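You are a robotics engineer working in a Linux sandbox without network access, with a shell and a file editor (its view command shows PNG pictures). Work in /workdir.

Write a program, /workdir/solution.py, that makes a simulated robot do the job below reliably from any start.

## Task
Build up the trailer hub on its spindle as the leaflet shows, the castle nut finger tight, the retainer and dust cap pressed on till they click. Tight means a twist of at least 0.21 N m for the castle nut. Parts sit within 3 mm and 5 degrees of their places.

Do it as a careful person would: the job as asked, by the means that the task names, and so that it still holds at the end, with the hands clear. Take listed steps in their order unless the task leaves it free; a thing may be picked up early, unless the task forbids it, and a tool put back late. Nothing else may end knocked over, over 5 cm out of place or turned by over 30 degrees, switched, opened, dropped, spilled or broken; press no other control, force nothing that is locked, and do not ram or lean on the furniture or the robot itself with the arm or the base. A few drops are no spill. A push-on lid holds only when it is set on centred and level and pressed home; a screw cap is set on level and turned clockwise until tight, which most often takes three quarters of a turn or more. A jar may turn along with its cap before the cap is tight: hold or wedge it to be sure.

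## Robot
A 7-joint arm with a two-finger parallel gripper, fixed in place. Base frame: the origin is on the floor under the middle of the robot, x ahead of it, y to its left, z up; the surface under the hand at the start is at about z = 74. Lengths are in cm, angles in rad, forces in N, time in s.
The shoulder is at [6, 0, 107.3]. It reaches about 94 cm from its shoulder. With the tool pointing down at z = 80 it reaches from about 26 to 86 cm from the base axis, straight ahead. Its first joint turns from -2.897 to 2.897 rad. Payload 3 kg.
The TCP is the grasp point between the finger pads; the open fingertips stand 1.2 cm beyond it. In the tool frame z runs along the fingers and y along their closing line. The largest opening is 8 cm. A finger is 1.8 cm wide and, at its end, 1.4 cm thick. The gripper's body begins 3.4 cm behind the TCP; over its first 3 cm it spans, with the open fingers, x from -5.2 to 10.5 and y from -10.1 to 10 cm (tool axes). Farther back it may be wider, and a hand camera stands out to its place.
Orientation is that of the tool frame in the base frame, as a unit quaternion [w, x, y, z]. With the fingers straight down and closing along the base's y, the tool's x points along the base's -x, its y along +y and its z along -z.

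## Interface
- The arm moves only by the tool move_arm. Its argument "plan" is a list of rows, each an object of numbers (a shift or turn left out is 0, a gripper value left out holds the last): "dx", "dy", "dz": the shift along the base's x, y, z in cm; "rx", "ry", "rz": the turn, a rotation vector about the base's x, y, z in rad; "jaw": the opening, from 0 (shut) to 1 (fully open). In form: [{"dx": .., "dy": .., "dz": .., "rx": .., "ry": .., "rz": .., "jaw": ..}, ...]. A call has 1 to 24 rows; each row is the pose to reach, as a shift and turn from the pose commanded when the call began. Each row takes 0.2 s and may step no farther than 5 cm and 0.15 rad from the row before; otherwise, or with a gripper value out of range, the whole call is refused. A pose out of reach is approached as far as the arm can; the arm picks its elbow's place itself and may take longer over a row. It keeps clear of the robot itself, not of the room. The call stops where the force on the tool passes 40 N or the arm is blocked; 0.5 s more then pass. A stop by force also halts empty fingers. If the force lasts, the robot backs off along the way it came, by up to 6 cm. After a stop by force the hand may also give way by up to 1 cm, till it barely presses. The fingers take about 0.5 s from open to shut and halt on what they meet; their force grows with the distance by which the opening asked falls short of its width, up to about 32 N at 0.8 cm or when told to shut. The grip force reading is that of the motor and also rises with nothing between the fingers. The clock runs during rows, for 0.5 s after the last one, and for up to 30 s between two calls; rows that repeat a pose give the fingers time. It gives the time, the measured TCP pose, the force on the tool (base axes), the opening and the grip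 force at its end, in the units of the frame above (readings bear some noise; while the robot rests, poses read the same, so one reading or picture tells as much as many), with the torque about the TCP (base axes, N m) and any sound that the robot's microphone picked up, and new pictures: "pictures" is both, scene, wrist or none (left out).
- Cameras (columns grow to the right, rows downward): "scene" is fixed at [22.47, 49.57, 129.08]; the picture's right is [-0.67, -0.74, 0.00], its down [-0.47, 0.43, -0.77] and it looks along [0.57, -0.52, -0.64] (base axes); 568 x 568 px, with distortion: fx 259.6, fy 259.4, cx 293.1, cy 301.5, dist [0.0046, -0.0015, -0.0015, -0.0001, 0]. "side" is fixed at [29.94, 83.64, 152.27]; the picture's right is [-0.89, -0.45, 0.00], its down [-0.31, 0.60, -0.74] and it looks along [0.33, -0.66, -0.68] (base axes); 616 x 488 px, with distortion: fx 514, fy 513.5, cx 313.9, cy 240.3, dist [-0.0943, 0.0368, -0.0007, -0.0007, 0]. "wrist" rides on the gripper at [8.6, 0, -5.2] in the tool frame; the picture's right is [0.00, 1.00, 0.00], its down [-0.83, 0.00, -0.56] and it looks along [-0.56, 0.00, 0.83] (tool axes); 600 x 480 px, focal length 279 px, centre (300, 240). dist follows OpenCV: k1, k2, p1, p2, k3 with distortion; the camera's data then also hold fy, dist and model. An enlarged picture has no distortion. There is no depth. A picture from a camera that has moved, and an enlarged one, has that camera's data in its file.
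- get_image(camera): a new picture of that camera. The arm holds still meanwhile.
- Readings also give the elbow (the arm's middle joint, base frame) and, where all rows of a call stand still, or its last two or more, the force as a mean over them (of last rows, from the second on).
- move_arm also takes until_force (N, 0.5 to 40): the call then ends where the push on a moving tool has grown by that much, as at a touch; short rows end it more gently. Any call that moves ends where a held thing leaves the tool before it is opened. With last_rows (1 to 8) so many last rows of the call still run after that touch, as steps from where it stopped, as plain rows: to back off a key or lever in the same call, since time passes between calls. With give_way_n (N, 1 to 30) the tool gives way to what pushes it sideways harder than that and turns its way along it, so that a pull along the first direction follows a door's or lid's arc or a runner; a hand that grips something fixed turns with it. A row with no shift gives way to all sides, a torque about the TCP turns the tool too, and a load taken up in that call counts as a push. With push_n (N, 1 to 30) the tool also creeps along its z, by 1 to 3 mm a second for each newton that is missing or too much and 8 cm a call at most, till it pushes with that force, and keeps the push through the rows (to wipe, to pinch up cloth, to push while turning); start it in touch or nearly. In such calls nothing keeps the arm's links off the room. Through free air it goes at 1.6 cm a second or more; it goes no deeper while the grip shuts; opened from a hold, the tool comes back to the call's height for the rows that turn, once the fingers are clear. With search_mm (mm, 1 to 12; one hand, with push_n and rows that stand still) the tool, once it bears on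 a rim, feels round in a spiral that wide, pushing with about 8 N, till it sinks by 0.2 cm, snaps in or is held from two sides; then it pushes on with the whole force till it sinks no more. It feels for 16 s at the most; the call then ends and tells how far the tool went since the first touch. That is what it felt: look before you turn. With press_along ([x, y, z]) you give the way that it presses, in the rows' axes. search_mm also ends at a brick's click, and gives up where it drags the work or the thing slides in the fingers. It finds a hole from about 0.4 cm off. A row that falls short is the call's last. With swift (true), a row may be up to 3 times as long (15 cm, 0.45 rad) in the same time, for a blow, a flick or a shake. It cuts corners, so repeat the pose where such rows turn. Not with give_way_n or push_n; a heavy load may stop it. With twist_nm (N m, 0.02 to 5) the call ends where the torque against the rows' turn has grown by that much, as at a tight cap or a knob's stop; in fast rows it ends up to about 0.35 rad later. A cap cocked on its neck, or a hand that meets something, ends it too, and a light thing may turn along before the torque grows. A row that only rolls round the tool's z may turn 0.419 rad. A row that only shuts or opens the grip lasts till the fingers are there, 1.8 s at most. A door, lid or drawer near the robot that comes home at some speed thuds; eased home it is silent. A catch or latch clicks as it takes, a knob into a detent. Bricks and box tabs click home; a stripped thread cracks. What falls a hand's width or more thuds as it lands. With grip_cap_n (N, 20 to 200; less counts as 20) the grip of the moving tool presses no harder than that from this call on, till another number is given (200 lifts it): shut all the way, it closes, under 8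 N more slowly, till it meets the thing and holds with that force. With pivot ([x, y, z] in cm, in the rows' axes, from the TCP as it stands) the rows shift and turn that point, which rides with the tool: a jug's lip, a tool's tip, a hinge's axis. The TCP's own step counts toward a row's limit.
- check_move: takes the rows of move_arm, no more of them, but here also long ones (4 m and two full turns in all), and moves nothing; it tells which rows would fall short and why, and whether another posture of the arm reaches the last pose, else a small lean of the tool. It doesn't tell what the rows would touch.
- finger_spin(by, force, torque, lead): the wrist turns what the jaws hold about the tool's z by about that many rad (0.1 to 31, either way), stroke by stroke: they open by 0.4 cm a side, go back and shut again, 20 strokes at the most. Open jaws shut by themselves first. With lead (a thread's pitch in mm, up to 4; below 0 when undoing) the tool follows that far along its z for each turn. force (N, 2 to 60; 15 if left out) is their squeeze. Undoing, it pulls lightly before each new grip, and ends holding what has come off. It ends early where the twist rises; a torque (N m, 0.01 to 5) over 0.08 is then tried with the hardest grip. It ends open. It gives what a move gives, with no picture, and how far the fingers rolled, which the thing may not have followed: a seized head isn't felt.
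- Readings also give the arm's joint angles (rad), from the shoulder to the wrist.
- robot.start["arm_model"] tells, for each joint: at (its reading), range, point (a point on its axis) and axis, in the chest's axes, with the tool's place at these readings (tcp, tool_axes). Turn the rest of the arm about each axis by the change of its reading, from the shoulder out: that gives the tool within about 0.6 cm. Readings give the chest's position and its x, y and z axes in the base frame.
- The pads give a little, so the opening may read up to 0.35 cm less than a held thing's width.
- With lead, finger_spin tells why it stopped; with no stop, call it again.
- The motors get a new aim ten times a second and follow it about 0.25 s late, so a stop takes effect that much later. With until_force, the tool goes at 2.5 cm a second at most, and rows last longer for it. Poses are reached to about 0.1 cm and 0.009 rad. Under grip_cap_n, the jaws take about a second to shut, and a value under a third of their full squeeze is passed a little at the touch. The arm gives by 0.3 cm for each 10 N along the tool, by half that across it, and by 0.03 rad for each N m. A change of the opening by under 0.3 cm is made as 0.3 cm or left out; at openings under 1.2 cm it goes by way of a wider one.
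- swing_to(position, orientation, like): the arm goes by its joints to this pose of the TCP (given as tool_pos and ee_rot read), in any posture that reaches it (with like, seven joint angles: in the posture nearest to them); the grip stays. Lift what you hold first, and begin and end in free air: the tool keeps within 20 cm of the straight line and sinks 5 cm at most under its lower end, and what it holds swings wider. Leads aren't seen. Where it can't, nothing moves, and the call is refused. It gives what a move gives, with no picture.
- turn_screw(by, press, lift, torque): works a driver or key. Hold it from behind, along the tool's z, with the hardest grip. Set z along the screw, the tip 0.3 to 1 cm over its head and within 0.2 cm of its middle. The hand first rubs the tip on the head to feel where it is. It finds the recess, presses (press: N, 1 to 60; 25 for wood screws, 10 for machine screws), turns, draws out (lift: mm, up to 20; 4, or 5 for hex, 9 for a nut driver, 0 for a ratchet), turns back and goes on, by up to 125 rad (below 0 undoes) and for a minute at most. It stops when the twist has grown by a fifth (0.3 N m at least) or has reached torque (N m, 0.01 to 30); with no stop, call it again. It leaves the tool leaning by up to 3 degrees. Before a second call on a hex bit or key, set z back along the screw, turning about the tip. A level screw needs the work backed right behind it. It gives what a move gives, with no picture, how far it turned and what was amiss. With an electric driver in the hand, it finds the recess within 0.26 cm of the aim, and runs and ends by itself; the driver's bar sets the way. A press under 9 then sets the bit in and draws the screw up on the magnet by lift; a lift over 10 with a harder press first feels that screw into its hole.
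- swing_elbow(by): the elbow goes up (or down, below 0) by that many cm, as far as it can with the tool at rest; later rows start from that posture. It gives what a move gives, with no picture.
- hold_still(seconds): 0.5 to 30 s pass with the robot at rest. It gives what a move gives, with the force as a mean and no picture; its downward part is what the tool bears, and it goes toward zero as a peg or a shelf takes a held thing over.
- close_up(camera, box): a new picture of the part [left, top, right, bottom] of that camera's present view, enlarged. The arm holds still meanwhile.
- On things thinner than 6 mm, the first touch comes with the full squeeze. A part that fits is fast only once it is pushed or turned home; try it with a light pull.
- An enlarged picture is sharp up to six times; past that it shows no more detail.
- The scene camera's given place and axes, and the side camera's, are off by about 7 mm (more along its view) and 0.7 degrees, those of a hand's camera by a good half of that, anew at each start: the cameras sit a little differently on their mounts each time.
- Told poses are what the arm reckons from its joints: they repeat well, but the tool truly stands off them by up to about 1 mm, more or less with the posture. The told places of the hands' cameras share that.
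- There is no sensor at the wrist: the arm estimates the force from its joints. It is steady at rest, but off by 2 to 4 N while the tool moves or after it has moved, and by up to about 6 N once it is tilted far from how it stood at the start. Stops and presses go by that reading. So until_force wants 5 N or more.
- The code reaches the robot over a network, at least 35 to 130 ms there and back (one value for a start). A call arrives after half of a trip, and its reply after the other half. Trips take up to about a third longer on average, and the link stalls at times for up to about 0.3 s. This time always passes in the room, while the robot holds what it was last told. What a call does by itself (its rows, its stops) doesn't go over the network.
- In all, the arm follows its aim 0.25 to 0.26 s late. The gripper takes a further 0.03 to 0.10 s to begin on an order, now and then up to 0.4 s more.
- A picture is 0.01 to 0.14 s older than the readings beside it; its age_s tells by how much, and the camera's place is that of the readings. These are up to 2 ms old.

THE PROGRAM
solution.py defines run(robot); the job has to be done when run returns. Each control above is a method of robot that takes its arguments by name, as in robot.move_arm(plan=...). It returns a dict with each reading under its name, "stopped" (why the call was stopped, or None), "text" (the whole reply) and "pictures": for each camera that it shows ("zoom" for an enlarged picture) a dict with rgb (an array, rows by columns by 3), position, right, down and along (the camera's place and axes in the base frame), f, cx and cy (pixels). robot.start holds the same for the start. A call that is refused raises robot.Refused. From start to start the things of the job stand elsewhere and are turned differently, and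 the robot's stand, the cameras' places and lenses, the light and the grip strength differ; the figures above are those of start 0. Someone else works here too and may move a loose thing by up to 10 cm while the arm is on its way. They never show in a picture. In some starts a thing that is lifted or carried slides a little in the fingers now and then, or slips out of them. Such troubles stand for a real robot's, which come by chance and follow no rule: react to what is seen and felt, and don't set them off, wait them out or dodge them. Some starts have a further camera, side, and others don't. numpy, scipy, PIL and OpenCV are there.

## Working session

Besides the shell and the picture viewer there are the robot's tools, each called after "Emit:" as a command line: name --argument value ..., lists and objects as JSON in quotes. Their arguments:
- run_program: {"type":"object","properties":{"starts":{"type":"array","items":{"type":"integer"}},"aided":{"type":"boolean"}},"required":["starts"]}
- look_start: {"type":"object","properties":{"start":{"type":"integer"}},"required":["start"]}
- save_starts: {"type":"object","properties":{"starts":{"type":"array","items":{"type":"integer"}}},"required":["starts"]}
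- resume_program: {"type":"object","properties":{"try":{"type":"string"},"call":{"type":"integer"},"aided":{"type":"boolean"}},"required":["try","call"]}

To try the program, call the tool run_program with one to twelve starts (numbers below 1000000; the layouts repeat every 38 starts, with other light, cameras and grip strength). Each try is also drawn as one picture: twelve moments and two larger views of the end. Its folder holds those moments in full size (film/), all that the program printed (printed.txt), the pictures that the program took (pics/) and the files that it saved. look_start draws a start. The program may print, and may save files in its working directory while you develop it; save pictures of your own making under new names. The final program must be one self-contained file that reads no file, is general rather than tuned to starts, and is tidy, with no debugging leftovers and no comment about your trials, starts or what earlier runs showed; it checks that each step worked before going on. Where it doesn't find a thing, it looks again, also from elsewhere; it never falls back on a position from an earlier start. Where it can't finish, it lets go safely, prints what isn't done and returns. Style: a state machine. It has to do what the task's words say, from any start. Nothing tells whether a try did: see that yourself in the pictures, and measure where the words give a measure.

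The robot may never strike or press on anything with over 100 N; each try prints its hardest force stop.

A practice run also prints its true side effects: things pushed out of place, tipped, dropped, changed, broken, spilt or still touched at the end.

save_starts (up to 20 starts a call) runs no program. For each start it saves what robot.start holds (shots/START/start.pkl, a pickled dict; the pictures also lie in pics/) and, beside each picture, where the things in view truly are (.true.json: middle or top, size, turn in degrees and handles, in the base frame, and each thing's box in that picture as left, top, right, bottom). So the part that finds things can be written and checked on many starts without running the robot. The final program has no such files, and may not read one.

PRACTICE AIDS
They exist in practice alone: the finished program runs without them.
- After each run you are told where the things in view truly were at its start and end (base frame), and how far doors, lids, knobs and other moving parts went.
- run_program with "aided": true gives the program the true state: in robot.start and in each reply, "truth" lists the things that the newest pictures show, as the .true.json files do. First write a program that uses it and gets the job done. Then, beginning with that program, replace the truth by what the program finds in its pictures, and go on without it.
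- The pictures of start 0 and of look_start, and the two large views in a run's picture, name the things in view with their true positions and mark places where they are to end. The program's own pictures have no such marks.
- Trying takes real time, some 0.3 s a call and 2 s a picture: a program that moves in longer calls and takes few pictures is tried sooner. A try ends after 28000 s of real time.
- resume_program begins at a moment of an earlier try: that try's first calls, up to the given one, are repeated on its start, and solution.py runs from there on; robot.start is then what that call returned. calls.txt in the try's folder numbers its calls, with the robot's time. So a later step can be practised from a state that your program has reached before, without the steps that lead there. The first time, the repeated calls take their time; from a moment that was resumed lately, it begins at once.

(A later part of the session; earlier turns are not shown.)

```bash
cd /workdir && ls && ls src dev runs && wc -l src/*.py && cat src/a_vision.py
```

```text
dev
pics
runs
shots
solution.py
src
start0
dev:
base.py
build.py
cal0.npy
fit1.py
fit2.py
geo.py
hook.py
lab.py
layouts.pkl
mont.py
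o_lenient.py
o_noise.py
o_t.py
prog.py
show.py
t.py
t_plan.py
t_rings.py
t_spot.py

runs:
002_start0
003_start0
004_start0
005_start0
006_start0
007_start0
008_start0
009_start0
010_start0
011_start0
012_start0
013_start0
014_start0
015_start0
016_start0
017_start0

src:
a_vision.py
b_arm.py
c_plan.py
d_job.py
  384 src/a_vision.py
  145 src/b_arm.py
  155 src/c_plan.py
  365 src/d_job.py
 1049 total
"""Builds up the trailer hub on its spindle in the leaflet's order.

The hand camera is calibrated on the spindle. Each part is then found on the bench, gripped,
measured in the fingers, fitted, and measured once more in its place. Lengths are in cm.
"""
from dataclasses import dataclass, field
from itertools import product

import cv2
import numpy as np
from scipy.optimize import least_squares
from scipy.spatial.transform import Rotation

BENCH = 74.0
SHOULDER = np.array([6.0, 0.0, 107.3])
ALONG, ACROSS, UP = np.eye(3)
DOWN = np.diag([-1.0, 1.0, -1.0])        # the tool's axes with the fingers straight down


def turn(vector):
    return Rotation.from_rotvec(vector).as_matrix()


def unit(vector):
    return vector / np.maximum(np.linalg.norm(vector, axis=-1, keepdims=True), 1e-9)


def heading(angle):
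    return np.array([np.cos(angle), np.sin(angle), 0.0])


def at_height(point, z):
    return np.r_[point[:2], z]


def lean_of(axis):
    """The rotation vector that tips the vertical onto this axis."""
    side = np.cross(UP, axis)
    return unit(side) * np.arctan2(np.linalg.norm(side), axis[2])


def level_distance(a, b):
    return np.linalg.norm((a - b)[..., :2], axis=-1)


def wrap(angle, period=2 * np.pi):
    return (angle + period / 2) % period - period / 2


def ramp(x, low, high):
    return np.clip((x - low) / (high - low), 0, 1)


def span(reach, step):
    count = int(np.ceil(reach / step))
    return np.arange(-count, count + 1) * step


def lattice(*lines):
    """All sums of one vector out of each (direction, reach, step) line."""
    points = np.zeros((1, 3))
    for direction, reach, step in lines:
        points = (points[:, None] + span(reach, step)[:, None] * direction).reshape(-1, 3)
    return points


def level_grid(reach, step):
    return lattice((ALONG, reach, step), (ACROSS, reach, step))


# ---------------------------------------------------------------- shapes

def ring(radius, z, x=0.0, y=0.0, count=64):
    """Points and tangents along a level circle."""
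    a = (np.arange(count) + 0.5) * 2 * np.pi / count
    return (np.c_[x + radius * np.cos(a), y + radius * np.sin(a), np.full(count, z)],
            np.c_[-np.sin(a), np.cos(a), np.zeros(count)])


def line(start, end, count):
    start, end = np.array(start, float), np.array(end, float)
    share = (np.arange(count)[:, None] + 0.5) / count
    return start + share * (end - start), np.tile(unit(end - start), (count, 1))


def outline(corners, z, count):
    return [line([*a, z], [*b, z], count) for a, b in zip(corners, np.roll(corners, -1, 0))]


def lathe(*profile):
    """The inside test of a solid of revolution with this (radius, z) profile."""
    cell = 0.025
    grid = np.zeros((600, 300), np.uint8)
    cv2.fillPoly(grid, [np.round(np.array(profile) / cell).astype(np.int32) + [0, 4]], 1)
    grid = cv2.erode(grid, np.ones((5, 5), np.uint8)) > 0

    def inside(p):
        row = np.clip(p[..., 2] / cell + 4.5, 0, 599).astype(int)
        return grid[row, np.minimum(np.hypot(p[..., 0], p[..., 1]) / cell + 0.5, 299).astype(int)]
    return inside


class Shape:
    """Edges that show in a picture, and the solid that hides some of them."""

    def __init__(self, edges, inside, radius, height, period=0.0):
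        self.points, self.tangents = (np.vstack(column) for column in zip(*edges))
        self.inside, self.radius, self.height = inside, radius, height
        self.period = period            # of its turn about the axis; 0 for a round thing


def round_shape(rings, profile):
    radius, height = np.max(profile, axis=0)
    return Shape([ring(*r) for r in rings], lathe(*profile), radius, height)


def nut_shape():
    """A hexagon with a bore, and a small block standing over each flat."""
    normals = np.array([heading(k * np.pi / 3)[:2] for k in range(6)])
    corners = np.array([1.648 * heading((k + 0.5) * np.pi / 3)[:2] for k in range(6)])
    edges = outline(corners, 0.0, 14) + outline(corners, 1.292, 8) + [ring(0.966, z, count=32) for z in (0, 1.292)]
    edges += [line([*corner, 0], [*corner, 1.292], 10) for corner in corners]
    for normal in normals:
        side = 0.316 * np.array([-normal[1], normal[0]])
        for middle in (0.985 * normal, 1.263 * normal):
            edges += [line([*(middle - side), 1.766], [*(middle + side), 1.766], 4)]
            edges += [line([*end, 1.35], [*end, 1.72], 2) for end in (middle - side, middle + side)]

    def inside(p):
        out, z = (p[..., :2] @ normals.T).max(-1), p[..., 2]
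        square = (p[..., :2] ** 2).sum(-1)
        body = (out < 1.4) & (square > 1.0) & (z > 0.03) & (z < 1.26)
        return body | (out > 1.0) & (out < 1.245) & (square - out ** 2 < 0.088) & (z > 1.2) & (z < 1.745)
    return Shape(edges, inside, 1.65, 1.8, np.pi / 3)


def spindle_shape(with_plate):
    shaft = lathe((0, 3.8), (1.6, 3.8), (1.6, 4.5), (1.25, 4.7), (1.25, 11.3), (0.95, 11.7),
                  (0.95, 12.93), (0.78, 13.11), (0, 13.11))
    edges = [ring(0.777, 13.11), ring(0.943, 12.935), ring(1.25, 11.31), ring(1.6, 4.5)]
    edges += [ring(0.5, 0.81, x, y, 20) for x, y in product((-3.6, 3.6), (-5.6, 5.6))]
    if with_plate:
        edges += outline(np.array([(5, 7), (-5, 7), (-5, -7), (5, -7)]), 0.5, 40)

    def inside(p):
        return shaft(p) | (np.abs(p[..., :2]).max(-1) < 2.5) & (p[..., 2] < 3.8)
    return Shape(edges, inside, 8.6, 13.11, np.pi)


SPINDLE, SPINDLE_AND_PLATE = spindle_shape(False), spindle_shape(True)
SEAL = round_shape([(2.287, 0.836), (2.226, 0.897), (1.724, 0.897), (1.622, 0.795), (2.284, 0.046), (1.644, 0.085)],
                   [(1.63, 0), (2.3, 0), (2.3, 0.9), (1.63, 0.9)])
BEARING_BORE = [(1.418, 1.497), (1.27, 1.345), (1.317, 0.077)]
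NARROW_END_UP = round_shape([*BEARING_BORE, (1.87, 1.4), (1.73, 1.496), (1.905, 1.23), (2.17, 0.116)],
                            [(1.28, 0), (2.2, 0), (2.2, 0.2), (1.88, 1.4), (1.76, 1.5), (1.42, 1.5), (1.28, 1.35)])
WIDE_END_UP = round_shape([*BEARING_BORE, (2.187, 1.376), (2.093, 1.493), (1.868, 0.092)],
                          [(1.28, 0), (1.88, 0), (2.2, 1.3), (2.2, 1.4), (2.09, 1.5), (1.42, 1.5), (1.28, 1.35)])
HUB = round_shape([(2.85, 7.956), (2.786, 8.0), (2.485, 8.0), (2.392, 7.866), (6.189, 2.036)],
                  [(2.4, 0), (3.0, 0), (3.0, 1.2), (6.2, 1.2), (6.2, 2.0), (2.85, 2.0), (2.85, 8.0), (2.4, 8.0)])
WASHER = round_shape([(1.893, 0.263), (1.843, 0.3), (1.038, 0.3), (0.975, 0.24), (1.877, 0.03), (0.994, 0.03)],
                     [(0.98, 0), (1.9, 0), (1.9, 0.3), (0.98, 0.3)])
NUT = nut_shape()
RETAINER = round_shape([(1.64, 0.98), (0.59, 0.98), (1.64, 0.04)],
                       [(0.6, 0), (1.65, 0), (1.65, 1.0), (0.6, 1.0)])
CAP = round_shape([(2.22, 3.3), (2.35, 3.06), (2.58, 0.95), (2.58, 0.62)],
                  [(0, 0), (2.35, 0), (2.35, 0.6), (2.6, 0.6), (2.6, 0.95), (2.35, 1.0), (2.35, 3.06),
                   (2.22, 3.3), (0, 3.3)])


@dataclass
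class Pose:
    """Where a shape stands: the middle of its foot, its axes, and how well the picture agreed."""
    foot: np.ndarray
    axes: np.ndarray = field(default_factory=lambda: np.eye(3))
    match: float = 0.0

    @property
    def tilt(self):
        return np.arccos(np.clip(self.axes[2, 2], -1, 1))

    @property
    def yaw(self):
        return np.arctan2(self.axes[1, 0], self.axes[0, 0])

    def place(self, points):
        return self.foot + points @ self.axes.T

    def local(self, points):
        return (points - self.foot) @ np.linalg.inv(self.axes).T

    def moved(self, move, height):
        """Shifted by move[:3], and turned by move[3:] about the point at that height on its axis."""
        axes = turn(move[3:]) @ self.axes
        return Pose(self.place(height * UP) + move[:3] - height * axes[:, 2], axes)


# ---------------------------------------------------------------- pictures

class View:
    """One picture of the hand camera. mount is the camera's shift and turn off its told place."""

    def __init__(self, picture, mount):
        self.rgb, self.f, self.mount = picture["rgb"], picture["f"], mount
        self.centre = np.array([picture["cx"], picture["cy"]]) - 0.5
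        u, _, vt = np.linalg.svd(np.array([picture["right"], picture["down"], picture["along"]], float).T)
        self.told = np.array(picture["position"], float), u @ vt
        self.size = np.array(self.rgb.shape[1::-1])
        self.tone = cv2.GaussianBlur(np.sqrt(self.rgb.astype(np.float32) / 255), (0, 0), 1.1)

    def camera(self, mount=None):
        mount = self.mount if mount is None else mount
        origin, axes = self.told
        return origin + axes @ mount[:3], axes @ turn(mount[3:])

    def project(self, points, mount=None):
        origin, axes = self.camera(mount)
        p = (points - origin) @ axes
        return self.centre + self.f * p[..., :2] / np.maximum(p[..., 2:], 1e-3)

    def scale(self, point):
        """Pixels per cm at that point."""
        origin, axes = self.camera()
        return self.f / max((point - origin) @ axes[:, 2], 1.0)

    def holds(self, pixels, border=3):
        return ((pixels > border) & (pixels < self.size - 1 - border)).all(-1)

    def visible(self, shape, pose, hiders=()):
        """Points and tangents of the shape's edges that this camera can see."""
        points = pose.place(shape.points)
        steps = np.r_[np.arange(0.1, 3, 0.08), np.arange(3, 15, 0.2)]
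        rays = points[:, None] + steps[:, None] * unit(self.camera()[0] - points)[:, None]
        seen = self.holds(self.project(points))
        for inside, where in [(shape.inside, pose), *hiders]:
            seen &= ~inside(where.local(rays)).any(1)
        return shape.points[seen], shape.tangents[seen]

    def normals(self, pose, points, tangents):
        pixels = self.project(pose.place(points))
        along = unit(self.project(pose.place(points + 0.01 * tangents)) - pixels)
        return pixels, along[:, ::-1] * [1, -1]

    def edges(self, pixels, normals, reach):
        """For each pixel the offset along its normal to a nearby edge, and whether there is one."""
        offsets = span(reach + 1, 0.5)
        profile = 0
        for side in (-1.5, 0, 1.5):
            at = pixels[:, None] + side * normals[:, None, ::-1] * [1, -1] + offsets[:, None] * normals[:, None]
            profile = profile + cv2.remap(self.tone, at.astype(np.float32), None, cv2.INTER_LINEAR,
                                          borderMode=cv2.BORDER_REPLICATE) / 3
        slope = np.linalg.norm(profile[:, 2:] - profile[:, :-2], axis=2)
        before, here, after, offsets = slope[:, :-2], slope[:, 1:-1], slope[:, 2:], offsets[2:-2]
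        peaks = (here >= before) & (here >= after) & (here > 0.006)
        score = peaks * np.sqrt(here) * np.exp(-(offsets / reach) ** 2)
        best = np.arange(len(pixels)), score.argmax(1)
        bend = np.minimum(before[best] - 2 * here[best] + after[best], -1e-6)
        return offsets[best[1]] + 0.25 * (before[best] - after[best]) / bend, peaks[best]

    def edge_maps(self, blur):
        """How clearly an edge runs through each pixel, for each of 12 directions of its normal."""
        tone = cv2.GaussianBlur(self.tone, (0, 0), blur)
        gx, gy = (cv2.Sobel(tone, cv2.CV_32F, *order, scale=blur / 8) for order in ((1, 0), (0, 1)))
        xx, yy, xy = (gx * gx).sum(2), (gy * gy).sum(2), (gx * gy).sum(2)
        maps = []
        for a in np.arange(12) * np.pi / 12:
            across = np.maximum(xx * np.cos(a) ** 2 + yy * np.sin(a) ** 2 + xy * np.sin(2 * a), 0)
            edge = np.maximum(np.sqrt(across) - 2 * np.sqrt(np.maximum(xx + yy - across, 0)), 0)
            maps.append(edge / (edge + 0.02))
        return np.array(maps, np.float32)

    def colours(self):
        """How much each pixel looks like each material, judged against the bench's own green."""
        log = np.log(cv2.GaussianBlur(self.rgb.astype(np.float32), (0, 0), 0.7) + 8)
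        bench = log[..., 1] - log[..., ::2].max(-1) > 0.06
        log = log - np.median(log[bench] if bench.any() else log[0], axis=0)
        red, blue, light = log[..., 0] - log[..., 1], log[..., 2] - log[..., 1], log[..., 1]
        dark = ramp(-light, 0.45, 0.7) * ramp(-red, -0.35, -0.25)
        green = ramp(-np.hypot(red, blue), -0.13, -0.06)
        return {"green": green * (1 - dark), "dark": dark, "other": 1 - green,
                "red": ramp(red, 0.33, 0.5) * ramp(blue, -0.2, -0.1),
                "blue": ramp(blue - red, 0.3, 0.7),
                "brass": ramp(-blue, 0.3, 0.45) * ramp(red, 0.15, 0.3),
                "wood": ramp(red - blue, 0.2, 0.35) * ramp(red, 0.15, 0.3),
                "steel": ramp(red, 0.07, 0.14) * ramp(-red, -0.45, -0.35) * ramp(blue, -0.05, 0.05) * (1 - dark)}

    def sample(self, image, points):
        """The image's values at a grid of points in the room."""
        return cv2.remap(image.astype(np.float32), self.project(points).astype(np.float32), None, cv2.INTER_LINEAR)


def search(view, shape, pose, shifts, turns=((0, 0, 0),), hiders=(), blur=2.0):
    """Of all these shifts and turns of the pose, the one whose edges the picture shows best."""
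    maps, best = view.edge_maps(blur), Pose(pose.foot, pose.axes)
    for rotation in turns:
        trial = pose.moved(np.r_[0, 0, 0, rotation], shape.height / 2)
        points, tangents = view.visible(shape, trial, hiders)
        if len(points) < 20:
            continue
        normals = view.normals(trial, points, tangents)[1]
        bins = np.round(np.arctan2(normals[:, 1], normals[:, 0]) * 12 / np.pi).astype(int) % 12
        pixels = np.clip(view.project(trial.place(points) + shifts[:, None]) + 0.5, 0, view.size - 1).astype(int)
        scores = maps[bins, pixels[..., 1], pixels[..., 0]].mean(1)
        if scores.max() > best.match:
            best = Pose(trial.foot + shifts[scores.argmax()], trial.axes, scores.max())
    return best


def refine(view, shape, pose, ways, hiders=(), reaches=(6, 4, 3, 2.5, 2, 2)):
    """Fits the pose to the edges in the view. ways has a row for each way in which it may move."""
    x = np.zeros(len(ways))

    def pose_at(x):
        return pose.moved(x @ ways, shape.height / 2)

    def misfit(x):
        return ((view.project(pose_at(x).place(points[found])) - targets[found]) * normals[found]).sum(1)

    for reach in reaches:
        points, tangents = view.visible(shape, pose_at(x), hiders)
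        if len(points) < 20:
            return Pose(pose.foot, pose.axes)
        pixels, normals = view.normals(pose_at(x), points, tangents)
        offsets, found = view.edges(pixels, normals, reach)
        targets = pixels + offsets[:, None] * normals
        for _ in range(3):
            error = misfit(x)
            slopes = np.array([misfit(x + 1e-3 * step) - error for step in np.eye(len(x))]).T / 1e-3
            weighted = slopes.T * (0.5 / (1 + (error / (0.35 * reach)) ** 2))
            x = x - np.linalg.solve(weighted @ slopes + np.eye(len(x)), weighted @ error + x)
    result = pose_at(x)
    result.match = (np.abs(misfit(x)) < 1.2).sum() / max(len(points), 40)
    return result


def freedom(x=0.0, y=0.0, z=0.0, rx=0.0, ry=0.0, rz=0.0, axes=np.eye(3)):
    """Ways for refine: shifts along and turns about the given axes, each of the size to be expected."""
    rows = np.diag([x, y, z, rx, ry, rz]) @ np.kron(np.eye(2), axes.T)
    return rows[np.abs(rows).sum(1) > 0]


# Each look is a list of bands round a thing's axis: material, height, inner and outer radius,
# and the shares of that material between which the band goes from unlike to like the thing.
LOOKS = {
    "spindle": [("dark", 0.8, 2.0, 5.2, 0.2, 1.0), ("green", 0.8, 8.5, 9.5, 0.1, 1.0)],
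    "seal": [("red", 0.7, 1.7, 2.2, 0.1, 0.9), ("red", 0.5, 0, 0.8, 1.0, 0.0), ("green", 0.4, 3.2, 3.8, 0.0, 0.9)],
    "bearing": [("other", 1.5, 1.45, 1.95, 0.4, 1.0), ("other", 1.5, 0, 0.9, 1.3, 0.2),
                ("red", 1.2, 1.4, 2.2, 0.6, 0.1), ("green", 0.7, 3.2, 3.8, 0.3, 0.95)],
    "hub": [("steel", 2.0, 3.0, 5.8, 0.2, 0.9), ("green", 1.5, 7.2, 8.2, 0.2, 0.8)],
    "washer": [("brass", 1.5, 1.1, 1.7, 0.1, 1.0), ("green", 0.5, 5.5, 6.5, 0.1, 0.8)],
    "nut": [("dark", 0.9, 0, 1.5, 0.2, 0.95), ("green", 0.9, 2.8, 3.4, 0.3, 0.95)],
    "retainer": [("blue", 0.7, 0.7, 1.55, 0.1, 0.95), ("green", 0.5, 2.5, 3.1, 0.0, 0.9)],
    "cap": [("steel", 3.3, 0, 1.9, 0.4, 1.0), ("green", 2.5, 3.9, 4.6, 0.3, 0.95)],
}
CELL = 0.25
FINGER_ROW = 335                         # the open fingers cover the wide picture below this row


class BenchMap:
    """A wide picture laid out on a level grid at the bench's height."""

    def __init__(self, view):
        origin, axes = view.camera()
        middle, side = origin + axes[:, 2] * (BENCH - origin[2]) / axes[2, 2], span(55.0, CELL)
        self.grid = np.stack(np.broadcast_arrays(middle[0] + side[:, None], middle[1] + side, BENCH), -1)
        pixels = view.project(self.grid)
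        self.seen = view.holds(pixels) & (pixels[..., 1] < FINGER_ROW)
        self.view, self.colours = view, view.colours()

    def share(self, material, z, inner, outer):
        """For each cell, the share of that material in a band round it."""
        radius = np.hypot(*np.meshgrid(span(outer, CELL), span(outer, CELL)))
        band = ((radius >= inner) & (radius <= outer)).astype(np.float32)
        return cv2.filter2D(self.view.sample(self.colours[material], self.grid + z * UP), -1, band / band.sum())

    def places(self, look, allowed=True, count=3):
        """The places that resemble the look most, as (score, foot)."""
        score = np.prod([ramp(self.share(*band[:4]), *band[4:]) for band in LOOKS[look]], axis=0)
        score = cv2.GaussianBlur(score * (self.seen & allowed), (0, 0), 1.5)
        found = []
        while len(found) < count and score.max() > 0.15:
            foot = self.grid.reshape(-1, 3)[score.argmax()]
            found.append((score.max(), foot))
            score[level_distance(self.grid, foot) < LOOKS[look][-1][3]] = 0
        return found
```

```bash
cd /workdir && cat src/b_arm.py src/c_plan.py
```

```text
# ---------------------------------------------------------------- arm and camera

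ROLL_MIDDLE, ROLL_REACH = 0.78, 2.6      # the yaws that the wrist allows, counted from the arm's bearing
TIP = 1.2                                # the fingertips stand this far beyond the TCP


class Interrupted(Exception):
    """A move through free air didn't get to its end."""


def bearing(point):
    return np.arctan2(point[..., 1], point[..., 0] - SHOULDER[0])


def tool_axes(yaw, tilt=0.0):
    """The fingers point down; a tilt above 0 lowers the camera's side of the hand."""
    return turn(yaw * UP) @ turn(-tilt * ACROSS) @ DOWN


def attitude(position, axes):
    """The tool's lean about x and y and its yaw, the yaw counted the way the wrist gets there."""
    lean = lean_of(-axes[:, 2])
    across = turn(-lean) @ axes[:, 1]
    middle = bearing(position) + ROLL_MIDDLE
    return lean + UP * (middle + wrap(np.arctan2(-across[0], across[1]) - middle))


def axes_of(attitude):
    return turn(attitude * [1, 1, 0]) @ tool_axes(attitude[2])


class Arm:
    """Moves the tool to poses in the base frame and keeps the newest readings."""

    def __init__(self, robot):
        self.robot = robot
        self.read(robot.start)

    def read(self, reply, aim=None):
        """Takes in a reply. aim is the commanded position and attitude, if the call ran as planned.
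        Rows count from the commanded pose, so that is followed here, evened out against the readings."""
        self.position, self.opening = np.array(reply["tool_pos"], float), reply["opening"]
        self.axes = Rotation.from_quat(np.roll(reply["ee_rot"], -1)).as_matrix()
        reached = np.r_[self.position, attitude(self.position, self.axes)]
        if aim is None or reply["stopped"] or np.abs(reached - aim).max() > 0.35:
            self.aim, self.readings = reached, 1
        else:
            self.readings = min(self.readings + 1, 5)
            self.aim = aim + (reached - aim) / self.readings
        return reply

    @property
    def pose(self):
        return Pose(self.position, self.axes)

    def jaws(self, opening):
        self.read(self.robot.move_arm(plan=[{"jaw": float(np.clip(opening / 8, 0, 1))}]), self.aim)

    def push(self, force, rows=8):
        """Presses along the fingers, giving way to the sides. Tells whether something was heard."""
        return bool(self.read(self.robot.move_arm(plan=[{}] * rows, push_n=force, give_way_n=3)).get("heard"))

    def follow(self, aims, **options):
        """Runs through these positions and attitudes in one call. Tells what stopped it, or None."""
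        plan = []
        for aim in aims:
            rotation = Rotation.from_matrix(axes_of(aim[3:]) @ axes_of(self.aim[3:]).T).as_rotvec()
            row = np.r_[aim[:3] - self.aim[:3], rotation]
            plan.append(dict(zip(("dx", "dy", "dz", "rx", "ry", "rz"), map(float, row))))
        return self.read(self.robot.move_arm(plan=plan, **options), aims[-1])["stopped"]

    def move(self, position, axes=None, step=4.5, settle=0, **options):
        """Goes straight to the pose. Tells what stopped it on the way, or None."""
        goal = np.r_[position, attitude(position, axes_of(self.aim[3:]) if axes is None else axes)]
        for _ in range(12):
            way = goal - self.aim
            count = int(max(np.linalg.norm(way[:3]) / step, (np.linalg.norm(way[3:5]) + abs(way[5])) / 0.14)) + 1
            aims = [self.aim + way * k / count for k in range(1, count + 1)]
            if count <= 20:
                return self.follow(aims + [goal] * settle, **options)
            stopped = self.follow(aims[:20], **options)
            if stopped:
                return stopped
        return "the arm doesn't get on"

    def go(self, position, axes=None, **options):
        stopped = self.move(position, axes, **options)
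        if stopped or np.linalg.norm(self.position - position) > 1.0:
            raise Interrupted(stopped or "the pose is out of reach")

    def rise(self, height):
        if self.position[2] < height - 0.5:
            self.go(at_height(self.aim, height), step=3.0)

    def travel(self, position, axes, height):
        """Goes to the pose, crossing the bench no lower than that height."""
        self.rise(height)
        if position[2] < height - 0.5:
            self.go(at_height(position, height), axes)
        self.go(position, axes, settle=2)

    def feel_down(self, position, axes=None, force=6.0, step=0.25):
        """Goes down slowly till it touches something. Tells how far above the goal it ended."""
        self.move(position, axes, step, until_force=force)
        return self.position[2] - position[2]


class Eye:
    """The hand camera."""

    def __init__(self, arm):
        self.arm, self.mount = arm, np.zeros(6)
        self.first_pose, self.first = arm.pose, self.wide()

    def wide(self):
        return View(self.arm.robot.get_image(camera="wrist")["pictures"]["wrist"], self.mount)

    def close(self, shape, pose, margin):
        """An enlarged picture of the shape and that many cm round it."""
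        points = self.first_pose.place(self.arm.pose.local(pose.place(shape.points)))
        pixels, size = self.first.project(points), self.first.size
        extent = np.ptp(pixels, axis=0) + 2 * margin * self.first.scale(points.mean(0))
        box = np.round(size * np.clip((extent / size).max(), 1 / 6, 0.9) / 20) * 20
        box = np.round(size * box[0] / size[0])
        corner = np.clip(np.round((pixels.min(0) + pixels.max(0) - box) / 2), 0, size - box)
        reply = self.arm.robot.close_up(camera="wrist", box=[int(v) for v in (*corner, *(corner + box))])
        return View(reply["pictures"]["zoom"], self.mount)

    def calibrate(self, sightings):
        """Sets the camera's mount so that all sightings, each (view, points, pixels), show one spindle,
        and gives that spindle."""
        def spindle_at(x):
            return Pose(at_height(x[6:8], BENCH), turn(x[8] * UP))

        def misfit(x):
            errors = [(view.project(spindle_at(x).place(points), x[:6]) - pixels).ravel() / np.sqrt(len(points))
                      for view, _, points, pixels in sightings]
            return np.concatenate([*errors, x[:3] / 0.4, x[3:6] / 0.007])

        last = sightings[-1][1]
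        x = least_squares(misfit, np.r_[self.mount, last.foot[:2], last.yaw], x_scale="jac").x
        self.mount[:] = x[:6]
        return spindle_at(x)


# ---------------------------------------------------------------- the parts and the room for the hand

@dataclass(eq=False)
class Part:
    name: str
    look: str
    shape: Shape
    width: float                         # between the fingers
    grip: float                          # height of the TCP over its foot
    seat: float                          # height of its foot over the bench once it is fitted
    touch: float                         # and where it first bears when it is lowered
    fitting: str = "slip"                # "slip", "screw" or "press"
    squash: float = 0.0                  # a soft part is squeezed by just this much

    def columns(self, foot):
        """Upright cylinders (x, y, radius, top) that enclose the part."""
        sizes = [(self.shape.radius, self.shape.height)]
        if self.shape is HUB:
            sizes = [(6.2, 2.0), (5.4, 5.0), (2.85, 8.0)]
        elif self.shape is WASHER:
            sizes = [(4.6, 0.3)]
        return [(*foot[:2], radius, foot[2] + height) for radius, height in sizes]


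PARTS = [Part("grease seal", "seal", SEAL, 4.6, 1.35, 3.8, 3.8, squash=1.1),
         Part("inner bearing", "bearing", NARROW_END_UP, 4.4, 1.35, 4.7, 4.7),
         Part("wheel hub", "hub", HUB, 5.7, 6.8, 4.35, 4.35),
         Part("outer bearing", "bearing", WIDE_END_UP, 4.4, 1.8, 10.2, 10.2),
         Part("spindle washer", "washer", WASHER, 3.8, 0.95, 11.7, 11.7),
         Part("castle nut", "nut", NUT, 2.9, 1.8, 12.0, 13.0, "screw"),
         Part("nut retainer", "retainer", RETAINER, 3.3, 1.35, 13.5, 13.8, "press"),
         Part("dust cap", "cap", CAP, 4.7, 2.5, 11.75, 12.2, "press")]
WHEEL_HUB = PARTS[2]
REST_HEIGHT = 1.6                        # of the wooden rail that the washer lies on
ARM_LENGTH = 71.94                       # from the shoulder to the wrist, stretched
LEAFLET_SLOPE = np.radians(28)


def box_points(x, y, z, spacing=1.6):
    sides = [np.linspace(low, high, int(np.ceil((high - low) / spacing)) + 1) for low, high in (x, y, z)]
    return np.array(list(product(*sides)))


HAND_BODY = np.vstack([box_points((-5.2, 3.2), (-10.1, 10.1), (-3.4, -3.4)),
                       box_points((-5.2, 3.2), (-10.1, 10.1), (-11, -5.9), 2.9),
                       box_points((4.8, 11.5), (-3.5, 3.5), (-3.4, -3.4)),
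                       box_points((6, 12), (-3.5, 3.5), (-11, -5.9), 3.0)])


def finger_points(opening):
    inner = opening / 2
    finger = np.vstack([box_points((-0.9, 0.9), (inner, inner + 1.5), (-1.0, TIP), 2.2),
                        box_points((-1.0, 1.0), (inner, inner + 3.2), (-2.2, -2.2), 2.0)])
    return np.vstack([finger, finger * [1, -1, 1]])


def wrist_of(positions, axes):
    """Where the wrist's middle is for each pose of the tool."""
    along = axes[:, :, 2]
    knuckle = positions - 20.7 * along
    out = knuckle - SHOULDER
    return knuckle - 8.8 * unit(out - (out * along).sum(1, keepdims=True) * along)


def within_reach(positions, axes):
    roll = np.arctan2(-axes[:, 0, 1], axes[:, 1, 1]) - bearing(positions)
    stretch = np.linalg.norm(wrist_of(positions, axes) - SHOULDER, axis=1)
    return (np.abs(wrap(roll - ROLL_MIDDLE)) < ROLL_REACH) & (stretch < ARM_LENGTH - 0.2)


def room_for_hand(positions, axes, opening, columns, leaflet):
    """For each pose of the tool, the least distance of hand and forearm from the things on the bench."""
    tool_points = np.vstack([finger_points(opening), HAND_BODY, np.outer([-13, -18, -23], UP)])
    wrist = wrist_of(positions, axes)
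    back = unit(SHOULDER - wrist)
    left = unit(np.cross(axes[:, :, 2], back))
    forearm = [wrist + along * back + side * left for along in (0, 5, 10, 15, 20) for side in (-0.5, 3.5, 7.5)]
    points = np.concatenate([positions[:, None] + np.einsum("nij,kj->nki", axes, tool_points),
                             np.stack(forearm, 1)], 1).astype(np.float32)
    radii = np.r_[np.zeros(len(tool_points) - 3), np.full(3, 5.0), np.full(len(forearm), 5.3)]
    ahead, aside, above = np.moveaxis(leaflet.local(points), -1, 0)
    gaps = np.maximum(above * np.sin(LEAFLET_SLOPE) - ahead * np.cos(LEAFLET_SLOPE), np.abs(aside) - 30)
    body = slice(len(finger_points(opening)), None)
    gaps[:, body] = np.minimum(gaps[:, body], above[:, body] + 0.5)
    for x, y, radius, top in columns:
        out, over = np.hypot(points[..., 0] - x, points[..., 1] - y) - radius, points[..., 2] - top
        gaps = np.minimum(gaps, np.where((out > 0) & (over > 0), np.hypot(out, over), np.maximum(out, over)))
    return (gaps - radii).min(1)


@dataclass
class Grasp:
    yaw: float
    tilt: float
    shift: np.ndarray                    # of the TCP from the part's foot
    opening: float
    room: float
    cost: float

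    @property
    def axes(self):
        return tool_axes(self.yaw, self.tilt)


def crowding(room):
    """What it costs to pass things this closely."""
    return 2 * np.maximum(2 - room, 0) + 12 * np.maximum(0.7 - room, 0)


def plan_grasp(part, pose, columns, leaflet):
    """The grasp that reaches the part with room to spare and the least tilt, or None."""
    on_rest = part.shape is WASHER and pose.foot[2] > BENCH + REST_HEIGHT - 0.4
    period = np.pi if on_rest else part.shape.period
    facing = pose.yaw + (np.pi / 2 if part.shape is NUT else 0) if period else bearing(pose.foot)
    yaws, tilts, shorts = np.array(list(product(facing + np.arange(24) * np.pi / 12,
                                                (0, 0.12, 0.22, 0.33, -0.12, -0.22, -0.33, -0.44, -0.55, -0.66, -0.75),
                                                (0, 0.4, 0.8, 1.2)))).T
    askew = np.abs(wrap(yaws - facing, period)) if period else 0 * yaws
    axes = np.array([tool_axes(yaw, tilt) for yaw, tilt in zip(yaws, tilts)])
    lowest = TIP * np.cos(tilts) + 0.9 * np.abs(np.sin(tilts)) + (0.05 if part.shape is WASHER else 0.15)
    ahead = np.c_[np.cos(yaws), np.sin(yaws), 0 * yaws]
    shifts = -(shorts * np.sign(tilts))[:, None] * ahead
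    shifts[:, 2] = part.grip if on_rest else np.maximum(part.grip, lowest)
    able = within_reach(pose.foot + shifts, axes) & ((shorts == 0) | (tilts != 0)) & ((askew < 0.3) | (not on_rest))
    if not able.any():
        return None
    opening = min(part.width + 2.0, 8.0)
    room = np.full(len(yaws), -99.0)
    room[able] = room_for_hand(pose.foot + shifts[able], axes[able], opening, columns, leaflet)
    cost = (crowding(room) + 2 * (tilts != 0) + 4 * np.abs(tilts) + 3 * shorts + 5 * askew
            + 0.3 * np.abs(wrap(yaws - bearing(pose.foot))))
    best = cost.argmin()
    return Grasp(yaws[best], tilts[best], shifts[best], opening, room[best], cost[best])


def plan_set_down(part, hand, held, chart, columns, leaflet):
    """The tool's position and axes that stand the held part level on a free spot within easy reach, or None."""
    radius = np.linalg.norm((chart.grid - SHOULDER)[..., :2], axis=-1)
    free = (chart.share("green", 0, 0, part.shape.radius + 3) > 0.97) & chart.seen & (radius > 42) & (radius < 72)
    spots = chart.grid[::10, ::10][free[::10, ::10]]
    if not len(spots):
        return None
    gaps = [level_distance(spots, np.array([x, y, 0])) - size - part.shape.radius - (11 if top > BENCH + 4 else 5)
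            for x, y, size, top in columns]
    gaps.append(-leaflet.local(spots)[:, 0] - part.shape.radius - 12)
    spot_costs = 0.05 * level_distance(spots, hand.foot) + np.maximum(-np.min(gaps, axis=0), 0)
    level = turn(-lean_of(hand.axes @ held.axes[:, 2])) @ hand.axes
    chosen, spins = np.array(list(product(np.argsort(spot_costs)[:30], np.arange(-6, 6)))).T
    axes = np.array([turn(spin * np.pi / 6 * UP) @ level for spin in spins])
    positions = spots[chosen] - axes @ held.foot
    cost = (spot_costs[chosen] + 0.1 * np.abs(spins) + 99 * ~within_reach(positions, axes)
            + crowding(room_for_hand(positions, axes, part.width + 2, columns, leaflet)))
    return (positions[cost.argmin()], axes[cost.argmin()]) if cost.min() < 99 else None
```

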